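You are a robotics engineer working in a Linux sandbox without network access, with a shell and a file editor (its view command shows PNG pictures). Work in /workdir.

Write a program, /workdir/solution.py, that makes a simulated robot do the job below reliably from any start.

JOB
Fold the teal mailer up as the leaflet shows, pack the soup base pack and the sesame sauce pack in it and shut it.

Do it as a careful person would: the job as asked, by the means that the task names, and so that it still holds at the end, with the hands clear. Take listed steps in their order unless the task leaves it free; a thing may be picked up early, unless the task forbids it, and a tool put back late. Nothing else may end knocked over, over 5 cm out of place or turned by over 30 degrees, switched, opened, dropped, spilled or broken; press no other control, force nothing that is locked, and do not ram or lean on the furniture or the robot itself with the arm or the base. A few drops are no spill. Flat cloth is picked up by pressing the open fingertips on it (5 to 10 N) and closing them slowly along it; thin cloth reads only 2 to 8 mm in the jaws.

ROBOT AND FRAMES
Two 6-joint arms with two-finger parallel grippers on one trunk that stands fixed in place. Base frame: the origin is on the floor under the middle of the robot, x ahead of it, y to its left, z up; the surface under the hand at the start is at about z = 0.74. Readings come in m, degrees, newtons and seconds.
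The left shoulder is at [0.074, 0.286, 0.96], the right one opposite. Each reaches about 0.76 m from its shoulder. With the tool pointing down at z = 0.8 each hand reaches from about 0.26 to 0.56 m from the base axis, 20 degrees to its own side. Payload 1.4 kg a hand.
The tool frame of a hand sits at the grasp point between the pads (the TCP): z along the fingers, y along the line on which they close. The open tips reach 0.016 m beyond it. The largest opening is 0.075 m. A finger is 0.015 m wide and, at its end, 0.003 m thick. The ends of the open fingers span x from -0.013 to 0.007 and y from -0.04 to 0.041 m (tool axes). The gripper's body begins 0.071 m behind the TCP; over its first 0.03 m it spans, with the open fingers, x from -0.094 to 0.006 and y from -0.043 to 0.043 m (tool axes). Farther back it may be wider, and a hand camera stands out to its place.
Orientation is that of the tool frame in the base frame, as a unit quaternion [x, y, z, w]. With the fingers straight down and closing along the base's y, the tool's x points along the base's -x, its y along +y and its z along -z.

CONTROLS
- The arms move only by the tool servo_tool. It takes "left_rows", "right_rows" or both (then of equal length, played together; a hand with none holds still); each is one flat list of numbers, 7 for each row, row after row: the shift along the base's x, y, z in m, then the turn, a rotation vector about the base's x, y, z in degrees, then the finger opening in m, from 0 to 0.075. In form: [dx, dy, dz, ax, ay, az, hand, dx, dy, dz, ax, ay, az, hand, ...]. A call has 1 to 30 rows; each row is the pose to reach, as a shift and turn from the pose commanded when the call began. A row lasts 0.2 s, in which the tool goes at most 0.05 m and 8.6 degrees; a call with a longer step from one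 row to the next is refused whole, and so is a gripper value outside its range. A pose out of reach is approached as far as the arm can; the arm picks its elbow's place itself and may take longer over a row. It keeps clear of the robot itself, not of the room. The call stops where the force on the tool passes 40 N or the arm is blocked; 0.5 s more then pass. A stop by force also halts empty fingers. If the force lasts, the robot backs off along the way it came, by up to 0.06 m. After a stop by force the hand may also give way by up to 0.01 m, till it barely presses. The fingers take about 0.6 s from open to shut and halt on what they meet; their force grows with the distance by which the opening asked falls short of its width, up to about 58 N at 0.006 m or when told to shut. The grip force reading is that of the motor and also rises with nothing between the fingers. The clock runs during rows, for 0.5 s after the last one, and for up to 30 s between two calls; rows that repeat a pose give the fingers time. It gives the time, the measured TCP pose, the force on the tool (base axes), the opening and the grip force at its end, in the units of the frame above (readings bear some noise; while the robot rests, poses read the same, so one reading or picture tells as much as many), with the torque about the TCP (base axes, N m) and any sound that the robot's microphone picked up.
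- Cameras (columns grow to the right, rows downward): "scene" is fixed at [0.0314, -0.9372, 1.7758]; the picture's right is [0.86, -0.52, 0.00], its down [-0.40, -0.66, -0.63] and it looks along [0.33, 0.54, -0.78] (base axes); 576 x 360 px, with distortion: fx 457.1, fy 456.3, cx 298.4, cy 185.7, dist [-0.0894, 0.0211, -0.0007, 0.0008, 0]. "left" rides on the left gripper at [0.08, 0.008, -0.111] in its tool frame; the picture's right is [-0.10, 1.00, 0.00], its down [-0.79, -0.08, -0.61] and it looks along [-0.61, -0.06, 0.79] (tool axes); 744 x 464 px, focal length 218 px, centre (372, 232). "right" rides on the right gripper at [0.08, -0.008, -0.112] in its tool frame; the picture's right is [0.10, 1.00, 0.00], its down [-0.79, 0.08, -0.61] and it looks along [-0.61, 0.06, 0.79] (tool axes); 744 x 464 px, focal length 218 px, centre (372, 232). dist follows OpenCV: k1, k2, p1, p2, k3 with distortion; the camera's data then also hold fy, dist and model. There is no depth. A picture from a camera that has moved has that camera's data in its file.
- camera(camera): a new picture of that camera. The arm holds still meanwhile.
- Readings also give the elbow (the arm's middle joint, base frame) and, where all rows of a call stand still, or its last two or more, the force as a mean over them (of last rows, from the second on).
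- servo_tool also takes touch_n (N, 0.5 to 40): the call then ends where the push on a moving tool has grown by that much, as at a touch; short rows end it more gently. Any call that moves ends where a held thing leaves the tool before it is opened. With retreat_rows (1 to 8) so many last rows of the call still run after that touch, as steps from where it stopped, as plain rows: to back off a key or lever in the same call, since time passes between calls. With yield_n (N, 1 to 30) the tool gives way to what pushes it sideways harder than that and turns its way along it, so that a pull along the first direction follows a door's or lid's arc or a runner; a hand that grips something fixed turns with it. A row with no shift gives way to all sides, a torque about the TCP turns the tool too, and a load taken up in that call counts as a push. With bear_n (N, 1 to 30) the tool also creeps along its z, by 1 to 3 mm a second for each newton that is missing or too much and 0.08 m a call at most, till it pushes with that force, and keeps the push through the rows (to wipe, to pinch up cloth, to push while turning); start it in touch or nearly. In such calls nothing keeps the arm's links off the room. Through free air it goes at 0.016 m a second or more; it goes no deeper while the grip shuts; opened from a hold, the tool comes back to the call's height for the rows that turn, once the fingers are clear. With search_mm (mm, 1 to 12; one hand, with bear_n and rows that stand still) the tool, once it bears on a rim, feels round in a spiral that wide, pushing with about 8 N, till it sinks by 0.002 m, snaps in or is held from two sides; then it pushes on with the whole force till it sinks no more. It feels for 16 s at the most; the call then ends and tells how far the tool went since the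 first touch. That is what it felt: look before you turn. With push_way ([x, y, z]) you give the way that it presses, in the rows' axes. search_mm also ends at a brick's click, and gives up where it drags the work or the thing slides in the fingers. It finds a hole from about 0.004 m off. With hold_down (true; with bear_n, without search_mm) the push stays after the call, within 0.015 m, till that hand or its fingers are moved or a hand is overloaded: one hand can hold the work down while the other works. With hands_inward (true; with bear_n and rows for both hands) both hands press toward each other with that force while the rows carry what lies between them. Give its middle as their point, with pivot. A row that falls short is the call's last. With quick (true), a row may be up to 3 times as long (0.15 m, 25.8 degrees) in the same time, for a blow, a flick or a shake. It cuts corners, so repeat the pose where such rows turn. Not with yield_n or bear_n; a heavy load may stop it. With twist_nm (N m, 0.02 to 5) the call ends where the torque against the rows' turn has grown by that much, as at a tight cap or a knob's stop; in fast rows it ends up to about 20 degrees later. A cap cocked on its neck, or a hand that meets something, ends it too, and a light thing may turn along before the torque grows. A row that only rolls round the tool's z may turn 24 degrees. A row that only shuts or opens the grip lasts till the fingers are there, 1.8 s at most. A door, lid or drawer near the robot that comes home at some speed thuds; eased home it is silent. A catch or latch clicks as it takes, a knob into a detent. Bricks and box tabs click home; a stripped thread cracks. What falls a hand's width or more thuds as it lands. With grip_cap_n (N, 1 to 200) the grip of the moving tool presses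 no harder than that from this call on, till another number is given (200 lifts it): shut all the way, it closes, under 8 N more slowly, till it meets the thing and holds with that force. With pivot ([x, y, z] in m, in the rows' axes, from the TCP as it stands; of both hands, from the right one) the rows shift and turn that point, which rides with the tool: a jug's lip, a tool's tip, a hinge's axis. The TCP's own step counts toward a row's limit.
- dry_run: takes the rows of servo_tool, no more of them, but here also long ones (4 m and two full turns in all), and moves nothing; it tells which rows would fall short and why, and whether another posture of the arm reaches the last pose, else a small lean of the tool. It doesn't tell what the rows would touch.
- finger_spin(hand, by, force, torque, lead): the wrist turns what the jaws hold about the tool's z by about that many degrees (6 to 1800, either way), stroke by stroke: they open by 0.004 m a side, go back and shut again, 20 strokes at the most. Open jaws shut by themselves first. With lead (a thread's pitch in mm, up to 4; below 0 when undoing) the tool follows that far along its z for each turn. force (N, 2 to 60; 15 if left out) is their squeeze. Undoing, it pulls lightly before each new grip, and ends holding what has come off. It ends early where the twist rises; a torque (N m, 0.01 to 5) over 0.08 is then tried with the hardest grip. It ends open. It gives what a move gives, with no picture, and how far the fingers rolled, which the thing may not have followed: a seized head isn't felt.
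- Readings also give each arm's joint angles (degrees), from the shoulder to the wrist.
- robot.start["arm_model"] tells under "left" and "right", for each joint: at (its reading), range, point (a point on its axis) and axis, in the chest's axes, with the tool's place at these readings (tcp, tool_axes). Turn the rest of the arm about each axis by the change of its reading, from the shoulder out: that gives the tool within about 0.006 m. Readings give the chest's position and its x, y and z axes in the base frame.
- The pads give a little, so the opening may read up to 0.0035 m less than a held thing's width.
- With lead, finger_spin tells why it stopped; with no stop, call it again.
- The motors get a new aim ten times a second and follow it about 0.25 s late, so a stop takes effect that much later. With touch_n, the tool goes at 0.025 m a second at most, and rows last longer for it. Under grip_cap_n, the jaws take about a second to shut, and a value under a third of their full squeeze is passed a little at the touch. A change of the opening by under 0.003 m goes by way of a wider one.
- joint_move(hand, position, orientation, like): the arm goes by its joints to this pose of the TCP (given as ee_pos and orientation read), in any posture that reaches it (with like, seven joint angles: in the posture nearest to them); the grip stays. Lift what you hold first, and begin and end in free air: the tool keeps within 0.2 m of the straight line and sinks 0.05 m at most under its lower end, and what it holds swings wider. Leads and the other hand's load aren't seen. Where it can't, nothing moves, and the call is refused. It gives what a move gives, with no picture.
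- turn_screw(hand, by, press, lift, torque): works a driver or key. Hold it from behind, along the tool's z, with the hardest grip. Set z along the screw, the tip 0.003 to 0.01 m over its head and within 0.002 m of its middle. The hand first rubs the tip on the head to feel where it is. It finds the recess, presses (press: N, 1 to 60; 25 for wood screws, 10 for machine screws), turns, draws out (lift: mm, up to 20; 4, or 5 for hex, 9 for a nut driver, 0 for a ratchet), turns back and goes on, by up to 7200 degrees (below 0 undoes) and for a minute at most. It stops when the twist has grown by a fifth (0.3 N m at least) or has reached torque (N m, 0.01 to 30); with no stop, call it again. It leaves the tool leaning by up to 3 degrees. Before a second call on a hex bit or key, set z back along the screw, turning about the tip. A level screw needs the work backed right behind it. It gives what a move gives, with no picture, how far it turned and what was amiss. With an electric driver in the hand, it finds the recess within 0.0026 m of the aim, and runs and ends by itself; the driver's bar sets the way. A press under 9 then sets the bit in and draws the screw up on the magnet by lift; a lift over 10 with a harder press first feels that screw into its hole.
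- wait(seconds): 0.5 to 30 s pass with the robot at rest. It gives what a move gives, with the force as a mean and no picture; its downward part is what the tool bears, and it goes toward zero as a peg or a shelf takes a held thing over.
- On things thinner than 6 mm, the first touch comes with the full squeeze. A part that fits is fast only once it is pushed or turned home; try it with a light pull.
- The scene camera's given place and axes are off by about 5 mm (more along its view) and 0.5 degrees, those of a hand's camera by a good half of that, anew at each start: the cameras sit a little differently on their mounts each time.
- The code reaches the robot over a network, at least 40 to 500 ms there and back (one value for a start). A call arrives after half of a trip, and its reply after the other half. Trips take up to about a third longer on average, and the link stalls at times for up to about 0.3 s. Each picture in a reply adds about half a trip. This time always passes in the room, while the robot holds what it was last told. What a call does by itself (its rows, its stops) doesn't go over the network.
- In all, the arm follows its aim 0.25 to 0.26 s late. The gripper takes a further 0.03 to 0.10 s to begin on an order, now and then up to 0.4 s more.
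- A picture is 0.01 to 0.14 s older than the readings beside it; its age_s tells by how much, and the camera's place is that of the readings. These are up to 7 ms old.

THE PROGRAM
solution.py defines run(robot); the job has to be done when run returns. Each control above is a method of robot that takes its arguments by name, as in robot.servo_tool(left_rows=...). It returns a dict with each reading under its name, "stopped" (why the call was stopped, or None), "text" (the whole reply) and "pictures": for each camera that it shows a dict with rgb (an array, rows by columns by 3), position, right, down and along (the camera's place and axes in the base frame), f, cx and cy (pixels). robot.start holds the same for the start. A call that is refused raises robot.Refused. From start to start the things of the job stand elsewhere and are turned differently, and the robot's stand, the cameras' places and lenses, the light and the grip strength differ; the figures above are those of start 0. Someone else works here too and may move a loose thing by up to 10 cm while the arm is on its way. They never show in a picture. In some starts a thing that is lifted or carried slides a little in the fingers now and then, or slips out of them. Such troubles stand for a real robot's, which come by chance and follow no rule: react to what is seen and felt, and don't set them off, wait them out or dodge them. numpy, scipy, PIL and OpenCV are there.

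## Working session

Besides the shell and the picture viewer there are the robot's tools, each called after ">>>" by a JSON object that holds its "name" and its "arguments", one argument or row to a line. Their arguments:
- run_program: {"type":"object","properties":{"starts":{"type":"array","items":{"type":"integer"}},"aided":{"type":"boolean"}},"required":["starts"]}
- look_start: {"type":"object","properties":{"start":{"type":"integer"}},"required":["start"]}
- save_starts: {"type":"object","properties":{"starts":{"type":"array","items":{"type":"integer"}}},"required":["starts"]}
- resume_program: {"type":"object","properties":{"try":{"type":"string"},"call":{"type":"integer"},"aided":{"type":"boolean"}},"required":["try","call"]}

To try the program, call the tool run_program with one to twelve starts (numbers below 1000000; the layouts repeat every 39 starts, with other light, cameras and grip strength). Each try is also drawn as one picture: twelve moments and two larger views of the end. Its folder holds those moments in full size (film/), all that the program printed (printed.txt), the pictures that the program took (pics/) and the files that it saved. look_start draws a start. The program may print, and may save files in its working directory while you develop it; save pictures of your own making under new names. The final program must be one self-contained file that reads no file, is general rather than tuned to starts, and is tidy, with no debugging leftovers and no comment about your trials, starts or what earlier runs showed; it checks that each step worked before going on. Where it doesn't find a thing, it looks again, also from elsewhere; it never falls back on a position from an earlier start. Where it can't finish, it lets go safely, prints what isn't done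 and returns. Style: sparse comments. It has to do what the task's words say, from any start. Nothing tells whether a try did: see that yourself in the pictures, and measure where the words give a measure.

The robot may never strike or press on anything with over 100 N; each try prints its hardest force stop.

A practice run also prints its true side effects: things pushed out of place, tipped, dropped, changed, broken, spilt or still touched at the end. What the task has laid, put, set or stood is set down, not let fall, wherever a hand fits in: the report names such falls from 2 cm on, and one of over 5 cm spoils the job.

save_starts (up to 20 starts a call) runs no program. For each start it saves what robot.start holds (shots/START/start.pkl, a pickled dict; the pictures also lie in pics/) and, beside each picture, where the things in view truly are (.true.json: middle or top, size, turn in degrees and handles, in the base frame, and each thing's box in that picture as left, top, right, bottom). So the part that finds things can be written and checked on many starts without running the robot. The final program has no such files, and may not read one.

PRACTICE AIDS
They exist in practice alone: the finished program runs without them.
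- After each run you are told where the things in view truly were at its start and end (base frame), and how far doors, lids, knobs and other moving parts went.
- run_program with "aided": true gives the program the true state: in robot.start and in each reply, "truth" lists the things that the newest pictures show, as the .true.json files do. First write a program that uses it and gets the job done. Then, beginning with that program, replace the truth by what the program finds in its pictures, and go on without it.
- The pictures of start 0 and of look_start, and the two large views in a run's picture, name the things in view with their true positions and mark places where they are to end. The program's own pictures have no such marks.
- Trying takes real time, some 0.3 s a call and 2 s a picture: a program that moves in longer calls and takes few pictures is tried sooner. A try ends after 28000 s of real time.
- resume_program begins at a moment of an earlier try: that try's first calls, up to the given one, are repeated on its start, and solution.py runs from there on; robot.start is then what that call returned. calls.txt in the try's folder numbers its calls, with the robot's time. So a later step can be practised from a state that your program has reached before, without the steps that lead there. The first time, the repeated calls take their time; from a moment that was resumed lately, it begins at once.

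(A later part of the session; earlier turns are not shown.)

```bash
cd /workdir && ls && wc -l src/*.py *.py && cat src/a_arm.py src/b_mailer.py
```

```text
cal.pkl
dev.py
devcal.pkl
e4.py
e5.py
e6.py
e7.py
e8.py
e9.py
fake.py
fits.pkl
flat.py
half.npy
hits.pkl
kin.py
lib.py
ll
m1.py
m2.py
m3.py
m4.py
mk.py
mkcal.py
old
pics
prim.py
rd.py
runs
shots
show.py
solution.py
src
start0
tools.py
top.py
v
   176 src/a_arm.py
    60 src/b_mailer.py
    99 src/c_motion.py
   100 src/e_room.py
   112 dev.py
    27 e4.py
    16 e5.py
    28 e6.py
    33 e7.py
     2 e8.py
     3 e9.py
    31 fake.py
    70 flat.py
    35 kin.py
     4 lib.py
    27 m1.py
    14 m2.py
    23 m3.py
    10 m4.py
     9 mk.py
    21 mkcal.py
   231 prim.py
    12 rd.py
    11 show.py
   783 solution.py
    38 tools.py
    12 top.py
  1987 total
"""Folds a roll-end mailer with two arms, packs two packs in it and shuts it.

Lengths are in mm and angles in degrees. The world frame is the base frame lowered to the table top.
The box frame sits under the middle of the box's floor: x to its right side, y toward its lid, z up.
"""
import re
from collections import namedtuple

import cv2
import numpy as np
from scipy.spatial.transform import Rotation

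TABLE = np.array([0.0, 0.0, 740.0])
SIDE = {"left": 1, "right": -1}
DOWN = np.diag([-1.0, 1.0, -1.0])
WIDE = 75.0
TIP = np.array([1.5, 0.0, 16.0])
NO_FORCE = np.zeros(3)

# A pose of the tool, its opening, and the force and torque that the fingertips are to put on what they touch.
Pose = namedtuple("Pose", "p R opening force torque", defaults=(0.0, NO_FORCE, NO_FORCE))


class Failed(Exception):
    """A step could not be done."""


def vec(*values):
    return np.array(values, float)


def unit(v):
    v = np.asarray(v, float)
    return v / (np.linalg.norm(v, axis=-1, keepdims=True) + 1e-12)


def sin(deg):
    return np.sin(np.radians(deg))


def cos(deg):
    return np.cos(np.radians(deg))


def heading(v):
    return float(np.degrees(np.arctan2(v[1], v[0])))


def wrap(deg, period=360.0):
    return (deg + period / 2) % period - period / 2


def rot(axis, deg):
    i, j = {"x": (1, 2), "y": (2, 0), "z": (0, 1)}[axis]
    R = np.eye(3)
    R[i, i] = R[j, j] = cos(deg)
    R[j, i] = sin(deg)
    R[i, j] = -R[j, i]
    return R


def turn(rotvec):
    return cv2.Rodrigues(np.radians(np.asarray(rotvec, float)))[0]


def rotvec(R):
    return Rotation.from_matrix(R).as_rotvec(degrees=True)


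def blend(a, b, t):
    return Pose(*(x + t * (y - x) for x, y in zip(a, b)))._replace(R=turn(t * rotvec(b.R @ a.R.T)) @ a.R)


class Arm:
    """Kinematics of one arm, and the errors between its readings and its true pose."""

    LIMITS = vec((-148, 173), (-88, 118), (22, 175), (-88, 88), (2, 178), (-118, 118))
    UPPER, FORE, BEND, DROP = 264.0, np.hypot(245, 60), heading((245, 60)), 74.0
    HAND = vec(44, 0, 166.3)
    STIFFNESS = vec(80, 80, 80, 10, 10, 10)
    MASSES = ((1, 1.47, (0, 0, 130)), (2, 0.98, (-54, 0, 122)), (3, 0.47, (6, 0, -57)),
              (4, 0.4, (0, 0, 0)), (5, 0.6, (-10, 0, -70)))
    SAG = vec(0.04, 0.04, 0.16, 0.35, 0.85, 0.85)
    # Spread of the errors: joint zeros, sag, the arm's seat (shift, tilt), the camera's seat (shift, turn).
    SPREAD = np.r_[2, 2, 2, 4, 2, 3, 0.04, 0.08, 0.2, 0.2, 6, 6, 5, 0.5, 0.7, 2, 2, 2, 0.2, 0.2, 0.2]

    def __init__(self, name):
        self.name, self.side = name, SIDE[name]
        self.seat = vec(60, 300 * self.side, 220)
        self.errors = np.zeros(len(self.SPREAD))
        self.mount = vec(80, 7.85 * self.side, -111.6), np.eye(3)

    def chain(self, q):
        s = self.side
        links = ((2, -s, 0, self.seat), (1, 1, 0, (20, 0, 0)), (1, 1, 0, (0, 0, self.UPPER)),
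                 (1, 1, 180, (-60, 0, 245)), (0, s, 90, (0, 0, -self.DROP)), (2, s, 0, (0, 0, 0)))
        p, R, points, axes, frames = np.zeros(3), np.eye(3), [], [], []
        for angle, (axis, sign, zero, offset) in zip(q, links):
            p = p + R @ offset
            R = R @ rot("xyz"[axis], sign * (angle - zero))
            points.append(p)
            axes.append(sign * R[:, axis])
            frames.append(R)
        R = R @ DOWN
        return p + R @ self.HAND, R, np.array(points), np.array(axes), frames

    def solve(self, p, R):
        """Joint angles at which the tool reads as this pose; the arm is stretched out if it is too far."""
        wrist = p - R @ self.HAND - self.seat
        swing = heading(wrist)
        M = rot("z", -swing) @ R @ DOWN
        pitch, roll = heading((M[2, 2], M[0, 2])), heading((M[1, 1], M[1, 0]))
        lean = -np.degrees(np.arcsin(np.clip(M[1, 2], -1, 1)))
        r = np.hypot(*wrist[:2]) - 20 + self.DROP * sin(pitch)
        z = wrist[2] + self.DROP * cos(pitch)
        c = np.clip((r * r + z * z - self.UPPER ** 2 - self.FORE ** 2) / (2 * self.UPPER * self.FORE), -1, 1)
        fold = np.degrees(np.arccos(c))
        shoulder = heading((z, r)) - heading((self.UPPER + self.FORE * c, self.FORE * sin(fold)))
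        elbow = fold + self.BEND
        return vec(-self.side * swing, shoulder, elbow, 180 + pitch - shoulder - elbow,
                   90 + self.side * lean, self.side * roll)

    def slack(self, q):
        return min((q - self.LIMITS[:, 0]).min(), (self.LIMITS[:, 1] - q).min())

    def torques(self, q, force, torque):
        p, R, points, axes, _ = self.chain(q)
        return np.cross(axes, p + R @ TIP - points) @ force / 1000 + axes @ torque

    def weight(self, q):
        _, _, points, axes, frames = self.chain(q)
        torques = np.zeros(6)
        for k, mass, centre in self.MASSES:
            arm = (points[k] + frames[k] @ centre - points)[:k + 1]
            torques[:k + 1] -= 0.00981 * mass * (axes[:k + 1, 0] * arm[:, 1] - axes[:k + 1, 1] * arm[:, 0])
        return torques

    def tool(self, q, push=None, errors=None):
        """True pose of the tool at these joint readings."""
        e = self.errors if errors is None else errors
        load = self.weight(q) - (self.torques(q, *push) if np.any(push) else 0)
        p, R = self.chain(q + e[:6] + (self.SAG + np.r_[0, e[6:10], 0]) * load)[:2]
        tilt = turn((e[13], e[14], 0))
        return self.seat + e[10:13] + tilt @ (p - self.seat), tilt @ R

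    def camera(self, q, push=None, errors=None):
        e = self.errors if errors is None else errors
        p, R = self.tool(q, push, e)
        return p + R @ (self.mount[0] + e[15:18]), R @ turn(e[18:21]) @ self.mount[1]

    def joints(self, pose):
        """Joint readings at which the tool truly has this pose."""
        p, R = pose.p, pose.R
        for _ in range(3):
            q = self.solve(p, R)
            (read_p, read_R), (true_p, true_R) = self.chain(q)[:2], self.tool(q, pose[3:])
            p, R = pose.p + read_p - true_p, pose.R @ true_R.T @ read_R
        return self.solve(p, R)

    def aim(self, pose):
        """Joint command that brings the soft arm to this pose while it pushes with the pose's force."""
        q = self.joints(pose)
        return q + np.degrees(self.torques(q, *pose[3:]) / self.STIFFNESS)

    def sweep(self, a, b):
        """Poses from a to b that keep the fingertips on a line and turn the wrist's joints evenly."""
        qa, qb = self.solve(a.p, a.R), self.solve(b.p, b.R)
        wide = np.linalg.norm(rotvec(b.R @ a.R.T)) > 25
        poses = []
        for t in np.linspace(0, 1, int(np.abs(qb - qa).max() / 13) + 2)[1:-1] if wide else ():
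            q, tip = qa + t * (qb - qa), (1 - t) * (a.p + a.R @ TIP) + t * (b.p + b.R @ TIP)
            R = even = self.chain(q)[1]
            for _ in range(3):
                R = rot("z", self.side * (q[0] - self.solve(tip - R @ TIP, R)[0])) @ even
            poses.append(blend(a, b, t)._replace(p=tip - R @ TIP, R=R))
        return poses + [b]


CARD = 3.0
WALL_Y, LID_Y, TUCK_Y, FRONT_EDGE = 51.5, 110.5, 210.0, -109.7
EAR_X, WING_X, WING_EDGE = 85.0, 77.0, 126.2
OUTER_X, TOP_X, INNER_X, FLAP_EDGE = 88.5, 147.4, 154.2, 209.7
Panel = namedtuple("Panel", "parent hinge outward outline")


def make_panels():
    """The panels of the flat blank, parents first. A name ends in + on the right side and in - on the left."""
    def both(half):
        return half + [(-x, y) for x, y in half[::-1] if x]

    middle = {
        "floor": (None, (0, 0), (0, 1), both([(OUTER_X, -WALL_Y), (OUTER_X, WALL_Y)])),
        "front": ("floor", (0, -WALL_Y), (0, -1), both([(0, -99), (5.5, -100.2), (9.1, -104.7), (10.4, FRONT_EDGE),
                                                        (EAR_X, FRONT_EDGE), (EAR_X, -WALL_Y)])),
        "back": ("floor", (0, WALL_Y), (0, 1), both([(EAR_X, WALL_Y), (EAR_X, LID_Y)])),
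        "lid": ("back", (0, LID_Y), (0, 1), both([(WING_X, LID_Y), (WING_X, TUCK_Y)])),
        "tuck": ("lid", (0, TUCK_Y), (0, 1), both([(72.4, TUCK_Y), (72.4, 240.7), (68.1, 252), (59.9, 259.2),
                                                   (51, 261.5)])),
    }
    ear = [(EAR_X, 54.5), (126.6, 54.8), (131.6, 57), (131.6, 92), (106.7, 106.4), (EAR_X, 107.8)]
    right = {
        "front ear": ("front", (EAR_X, 0), [(x, -y) for x, y in ear[::-1]]),
        "back ear": ("back", (EAR_X, 0), ear),
        "wing": ("lid", (WING_X, 0), [(WING_X, 112), (88.9, 114.6), (99.3, 120.6), (110.8, 131.7),
                                      (WING_EDGE, 153.1), (WING_EDGE, 185.2), (WING_X, 202.5)]),
        "outer": ("floor", (OUTER_X, 0), [(OUTER_X, -51.7), (TOP_X, -53), (TOP_X, 53), (OUTER_X, 51.7)]),
        "top": ("outer", (TOP_X, 0), [(TOP_X, -49), (INNER_X, -48.7), (INNER_X, 48.7), (TOP_X, 49)]),
        "inner": ("top", (INNER_X, 0), [(INNER_X, -48.7), (FLAP_EDGE, -46), (FLAP_EDGE, 46), (INNER_X, 48.7)]),
    }
    panels = {name: Panel(parent, vec(*hinge, CARD / 2), vec(*outward, 0), vec(*outline))
              for name, (parent, hinge, outward, outline) in middle.items()}
    for s, mark in ((1, "+"), (-1, "-")):
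        for name, (parent, hinge, outline) in right.items():
            panels[name + mark] = Panel(parent + mark * (parent in right), vec(s * hinge[0], 0, CARD / 2),
                                        vec(s, 0, 0), vec(*outline[::s]) * (s, 1))
    return panels


PANELS = make_panels()


def folded(angles):
    """For each panel, the rotation and shift that take it from the flat blank to its place in the box frame."""
    frames = {None: (np.eye(3), np.zeros(3))}
    for name, panel in PANELS.items():
        R, t = frames[panel.parent]
        x, y, _ = panel.outward * angles.get(name, 0.0)
        fold = rot("x", y) if y else rot("y", -x)
        frames[name] = R @ fold, t + R @ (panel.hinge - fold @ panel.hinge)
    return frames


def spot(name, point, angles):
    """Where a point of the flat blank lies once its panel is folded."""
    R, t = folded(angles)[name]
    return R @ point + t
```

```bash
cd /workdir && cat src/c_motion.py src/e_room.py
```

```text
class Hands:
    """Moves both hands through true world poses."""

    def __init__(self, robot):
        self.robot, self.reply, self.carrying = robot, robot.start, False
        self.arms = {name: Arm(name) for name in SIDE}
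        self.sent, self.goal, self.trim = {}, {}, {}
        for name in SIDE:
            self.forget(name, min(WIDE, self.opening(name)))

    def read(self, name):
        return (1000 * np.array(self.reply[name + "_ee_pos"]) - TABLE,
                Rotation.from_quat(self.reply[name + "_orientation"]).as_matrix())

    def angles(self, name):
        return np.delete(np.array(self.reply[name + "_joint angles"], float), 2)

    def opening(self, name):
        return 1000 * self.reply[name + "_opening"]

    def pose(self, name):
        push = self.goal[name][3:]
        return Pose(*self.arms[name].tool(self.angles(name), push), self.opening(name), *push)

    def forget(self, name, opening):
        """Takes the pose that the hand has as the commanded one."""
        self.sent[name] = self.read(name)
        self.goal[name] = Pose(*self.arms[name].tool(self.angles(name)), opening)
        self.trim[name] = np.zeros(3)

    def plan(self, paths, step, spin):
        """Splits the hands' paths, waypoint by waypoint, into an equal number of short steps."""
        def steps(a, b):
            return max(np.linalg.norm(b.p - a.p) / step, np.linalg.norm(rotvec(b.R @ a.R.T)) / spin,
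                       np.linalg.norm(b.force - a.force) / 2 + np.linalg.norm(b.torque - a.torque) / 0.3)

        plans = {name: [self.goal[name]] for name in paths}
        for k in range(max(map(len, paths.values()))):
            legs = {name: plans[name][-1:] + self.arms[name].sweep(plans[name][-1], path[min(k, len(path) - 1)])
                    for name, path in paths.items()}
            count = int(np.ceil(max(1, *((len(leg) - 1) * max(map(steps, leg, leg[1:])) for leg in legs.values()))))
            for name, leg in legs.items():
                for t in np.linspace(0, len(leg) - 1, count + 1)[1:-1]:
                    plans[name].append(blend(leg[int(t)], leg[int(t) + 1], t % 1))
                plans[name].append(leg[-1])
        return {name: plan[1:] for name, plan in plans.items()}

    def move(self, left=None, right=None, step=30.0, spin=7.0, rest=0, **options):
        """Plays a pose or a list of poses for each hand. Returns False if the robot stopped early."""
        paths = {name: [path] if isinstance(path, Pose) else path
                 for name, path in (("left", left), ("right", right)) if path is not None}
        rows = {}
        for name, plan in self.plan(paths, step, spin).items():
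            arm, rows[name] = self.arms[name], []
            for pose in plan + plan[-1:] * rest:
                q = arm.aim(pose._replace(p=pose.p + self.trim[name]))
                if arm.slack(q) < 0:
                    raise Failed(f"the {name} hand cannot reach {np.round(pose.p)} {np.round(q)}")
                rows[name].append((*arm.chain(q)[:2], pose))
        bearing = {name: goal for name, goal in self.goal.items() if goal.force.any()}
        while any(rows.values()):
            if not self.send({name: todo[:30] for name, todo in rows.items()}, options):
                gave_way = re.search(r"row (\d+).*held thing left", self.reply["text"])
                if not gave_way or self.carrying:
                    return False
                rest_of = {name: [row[2] for row in todo[int(gave_way[1]) - 1:]] for name, todo in rows.items()}
                return self.move(**{**bearing, **rest_of}, step=step, spin=spin, **options)
            rows = {name: todo[30:] for name, todo in rows.items()}
        return True

    def send(self, batch, options):
        flat = {}
        for name, rows in batch.items():
            p0, R0 = self.sent[name]
            flat[name + "_rows"] = [float(x) for p, R, pose in rows for x in
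                                    (*(p - p0) / 1000, *rotvec(R @ R0.T), np.clip(pose.opening, 0, WIDE) / 1000)]
        self.reply = self.robot.servo_tool(**flat, **options)
        stopped = bool(self.reply["stopped"]) or "out of reach" in self.reply["text"]
        for name, rows in batch.items():
            self.sent[name], self.goal[name] = rows[-1][:2], rows[-1][2]
        for name in SIDE if self.reply["stopped"] else batch if stopped else ():
            self.forget(name, self.goal[name].opening)
        return not stopped

    def miss(self, name):
        pose, goal = self.pose(name), self.goal[name]
        return pose.p + pose.R @ TIP - goal.p - goal.R @ TIP

    def settle(self, *names, within=1.0, tries=3):
        """Works off what the joints' friction leaves of a move through free air."""
        for _ in range(tries):
            off = [name for name in names if np.linalg.norm(self.miss(name)) > within]
            if not off:
                break
            for name in off:
                self.trim[name] = np.clip(self.trim[name] - 0.9 * self.miss(name), -6, 6)
            self.move(**{name: self.goal[name] for name in off})


class Floorplan:
    """Maps of the table, indexed by points given as complex numbers x + iy."""

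    CELL, ORIGIN, SHAPE = 5.0, complex(0, -800), (200, 280)

    def __init__(self, table, clutter):
        self.on_table, self.clear = self.distance(~table), self.distance(clutter)

    @classmethod
    def cells(cls):
        i, j = np.indices(cls.SHAPE)
        return cls.ORIGIN + cls.CELL * (i + 1j * j)

    @classmethod
    def distance(cls, mask):
        return cls.CELL * np.minimum(cv2.distanceTransform((~mask).astype(np.uint8), cv2.DIST_L2, 5), 1000)

    @classmethod
    def cover(cls, polygons):
        mask = np.zeros(cls.SHAPE, np.uint8)
        for polygon in polygons:
            z = (np.asarray(polygon) - cls.ORIGIN) / cls.CELL
            cv2.fillPoly(mask, [np.c_[z.imag, z.real].round().astype(np.int32)], 1)
        return mask > 0

    @classmethod
    def read(cls, grid, z):
        z = (np.asarray(z) - cls.ORIGIN) / cls.CELL + (0.5 + 0.5j)
        return grid[np.clip(z.real.astype(int), 0, cls.SHAPE[0] - 1), np.clip(z.imag.astype(int), 0, cls.SHAPE[1] - 1)]


def spin(deg):
    return np.exp(1j * np.radians(deg))


def reach(z):
    """Distance of table points from the seat of the nearer arm."""
    return np.hypot(z.real - 60, np.abs(z.imag) - 300)


class Shoves:
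    """Plans how a fingertip on the table slides the flat blank about by pushing square against its edges."""

    HUB, GYRATION, FINGER, RUN_UP = 45j, 135.0, 5.0, 17.0
    RIGHT_EDGES = ((192 + 47j, 1j), (192 - 47j, -1j), (209.7 + 34j, 1), (209.7 - 30j, 1), (24 - 109.7j, -1j),
                   (75 - 109.7j, -1j), (5 + 261.5j, 1j), (38 + 261.5j, 1j), (72.4 + 228j, 1), (126.2 + 170j, 1),
                   (131.6 - 78j, 1), (131.6 + 78j, 1))
    RIGHT_HULL = (210 + 46j, 210, 210 - 46j, 170 - 50j, 132 - 92j, 107 - 107j, 40 - 110j, 170 + 50j, 132 + 92j,
                  126 + 153j, 126 + 185j, 70 + 248j, 51 + 262j, 15 + 262j)

    def __init__(self, plan, packs=()):
        edges = [*self.RIGHT_EDGES, *((-np.conj(p), -np.conj(n)) for p, n in self.RIGHT_EDGES)]
        self.moves = [self.slide(p, n, length) for p, n in edges for length in (10, 22, 45, 80, 130)]
        self.hull = np.r_[self.RIGHT_HULL, -np.conj(self.RIGHT_HULL)]
        cells, from_packs = plan.cells(), plan.distance(plan.cover(packs))
        self.room = np.minimum(plan.clear, from_packs) - 12
        self.room = np.minimum(self.room, cells.real - 130)
        self.footing = plan.on_table - 50
        self.finger_fits = ((plan.on_table > 12) & (plan.clear > 55) & (from_packs > 25) & (cells.real > 215)
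                            & (reach(cells) < 540) & (reach(cells) > 190))

    @classmethod
    def slide(cls, point, normal, length):
        """The blank's shift and turn, and the finger's track, in five stages of one push (box frame)."""
        arm = point - cls.HUB
        rate = (np.conj(arm) * -normal).imag / cls.GYRATION ** 2
        turns = np.exp(1j * rate * np.linspace(0, length, 5) / abs(1j * rate * arm - normal))
        shifts = cls.HUB * (1 - turns) - normal * (turns - 1) / (1j * rate)
        return shifts, turns, np.r_[point + cls.RUN_UP * normal, shifts + turns * (point + cls.FINGER * normal)]

    def margin(self, z, e):
        room = Floorplan.read(self.room, z[..., None] + e[..., None] * self.hull).min(-1)
        return np.minimum(room, Floorplan.read(self.footing, z + e * self.HUB))

    @staticmethod
    def error(z, e, goal):
        return np.hypot(np.abs(z - goal[0]) / 14, np.angle(e / goal[1], deg=True) / 5)

    def search(self, start, goal, width=250):
        """A short list of (place, turn, move) that brings the blank from start to goal, or as near as found."""
        shifts, turns, tracks = map(np.array, zip(*self.moves))
        z, e, routes = np.array([start[0]]), np.array([start[1]]), [[]]
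        best = float(self.error(*start, goal)), []
        while best[0] > 0.7 and routes and len(routes[0]) < 16:
            fits = Floorplan.read(self.finger_fits, z[:, None, None] + e[:, None, None] * tracks).all(-1)
            i, k = np.nonzero(fits)
            zs, es = z[i, None] + e[i, None] * shifts[k, 1:], e[i, None] * turns[k, 1:]
            free = self.margin(zs, es).min(-1) >= np.minimum(self.margin(z, e), 0)[i]
            i, k, zs, es = i[free], k[free], zs[free, -1], es[free, -1]
            errors = self.error(zs, es, goal)
            order = np.argsort(errors)
            kind = np.round(zs / 20) + 1000 * np.round(np.angle(es, deg=True) / 8)
            keep = order[np.sort(np.unique(kind[order], return_index=True)[1])[:width]]
            routes = [routes[i[n]] + [(z[i[n]], e[i[n]], self.moves[k[n]])] for n in keep]
            z, e = zs[keep], es[keep]
            if routes and errors[keep[0]] < best[0] - 0.2:
                best = errors[keep[0]], routes[0]
        return best[1]
```

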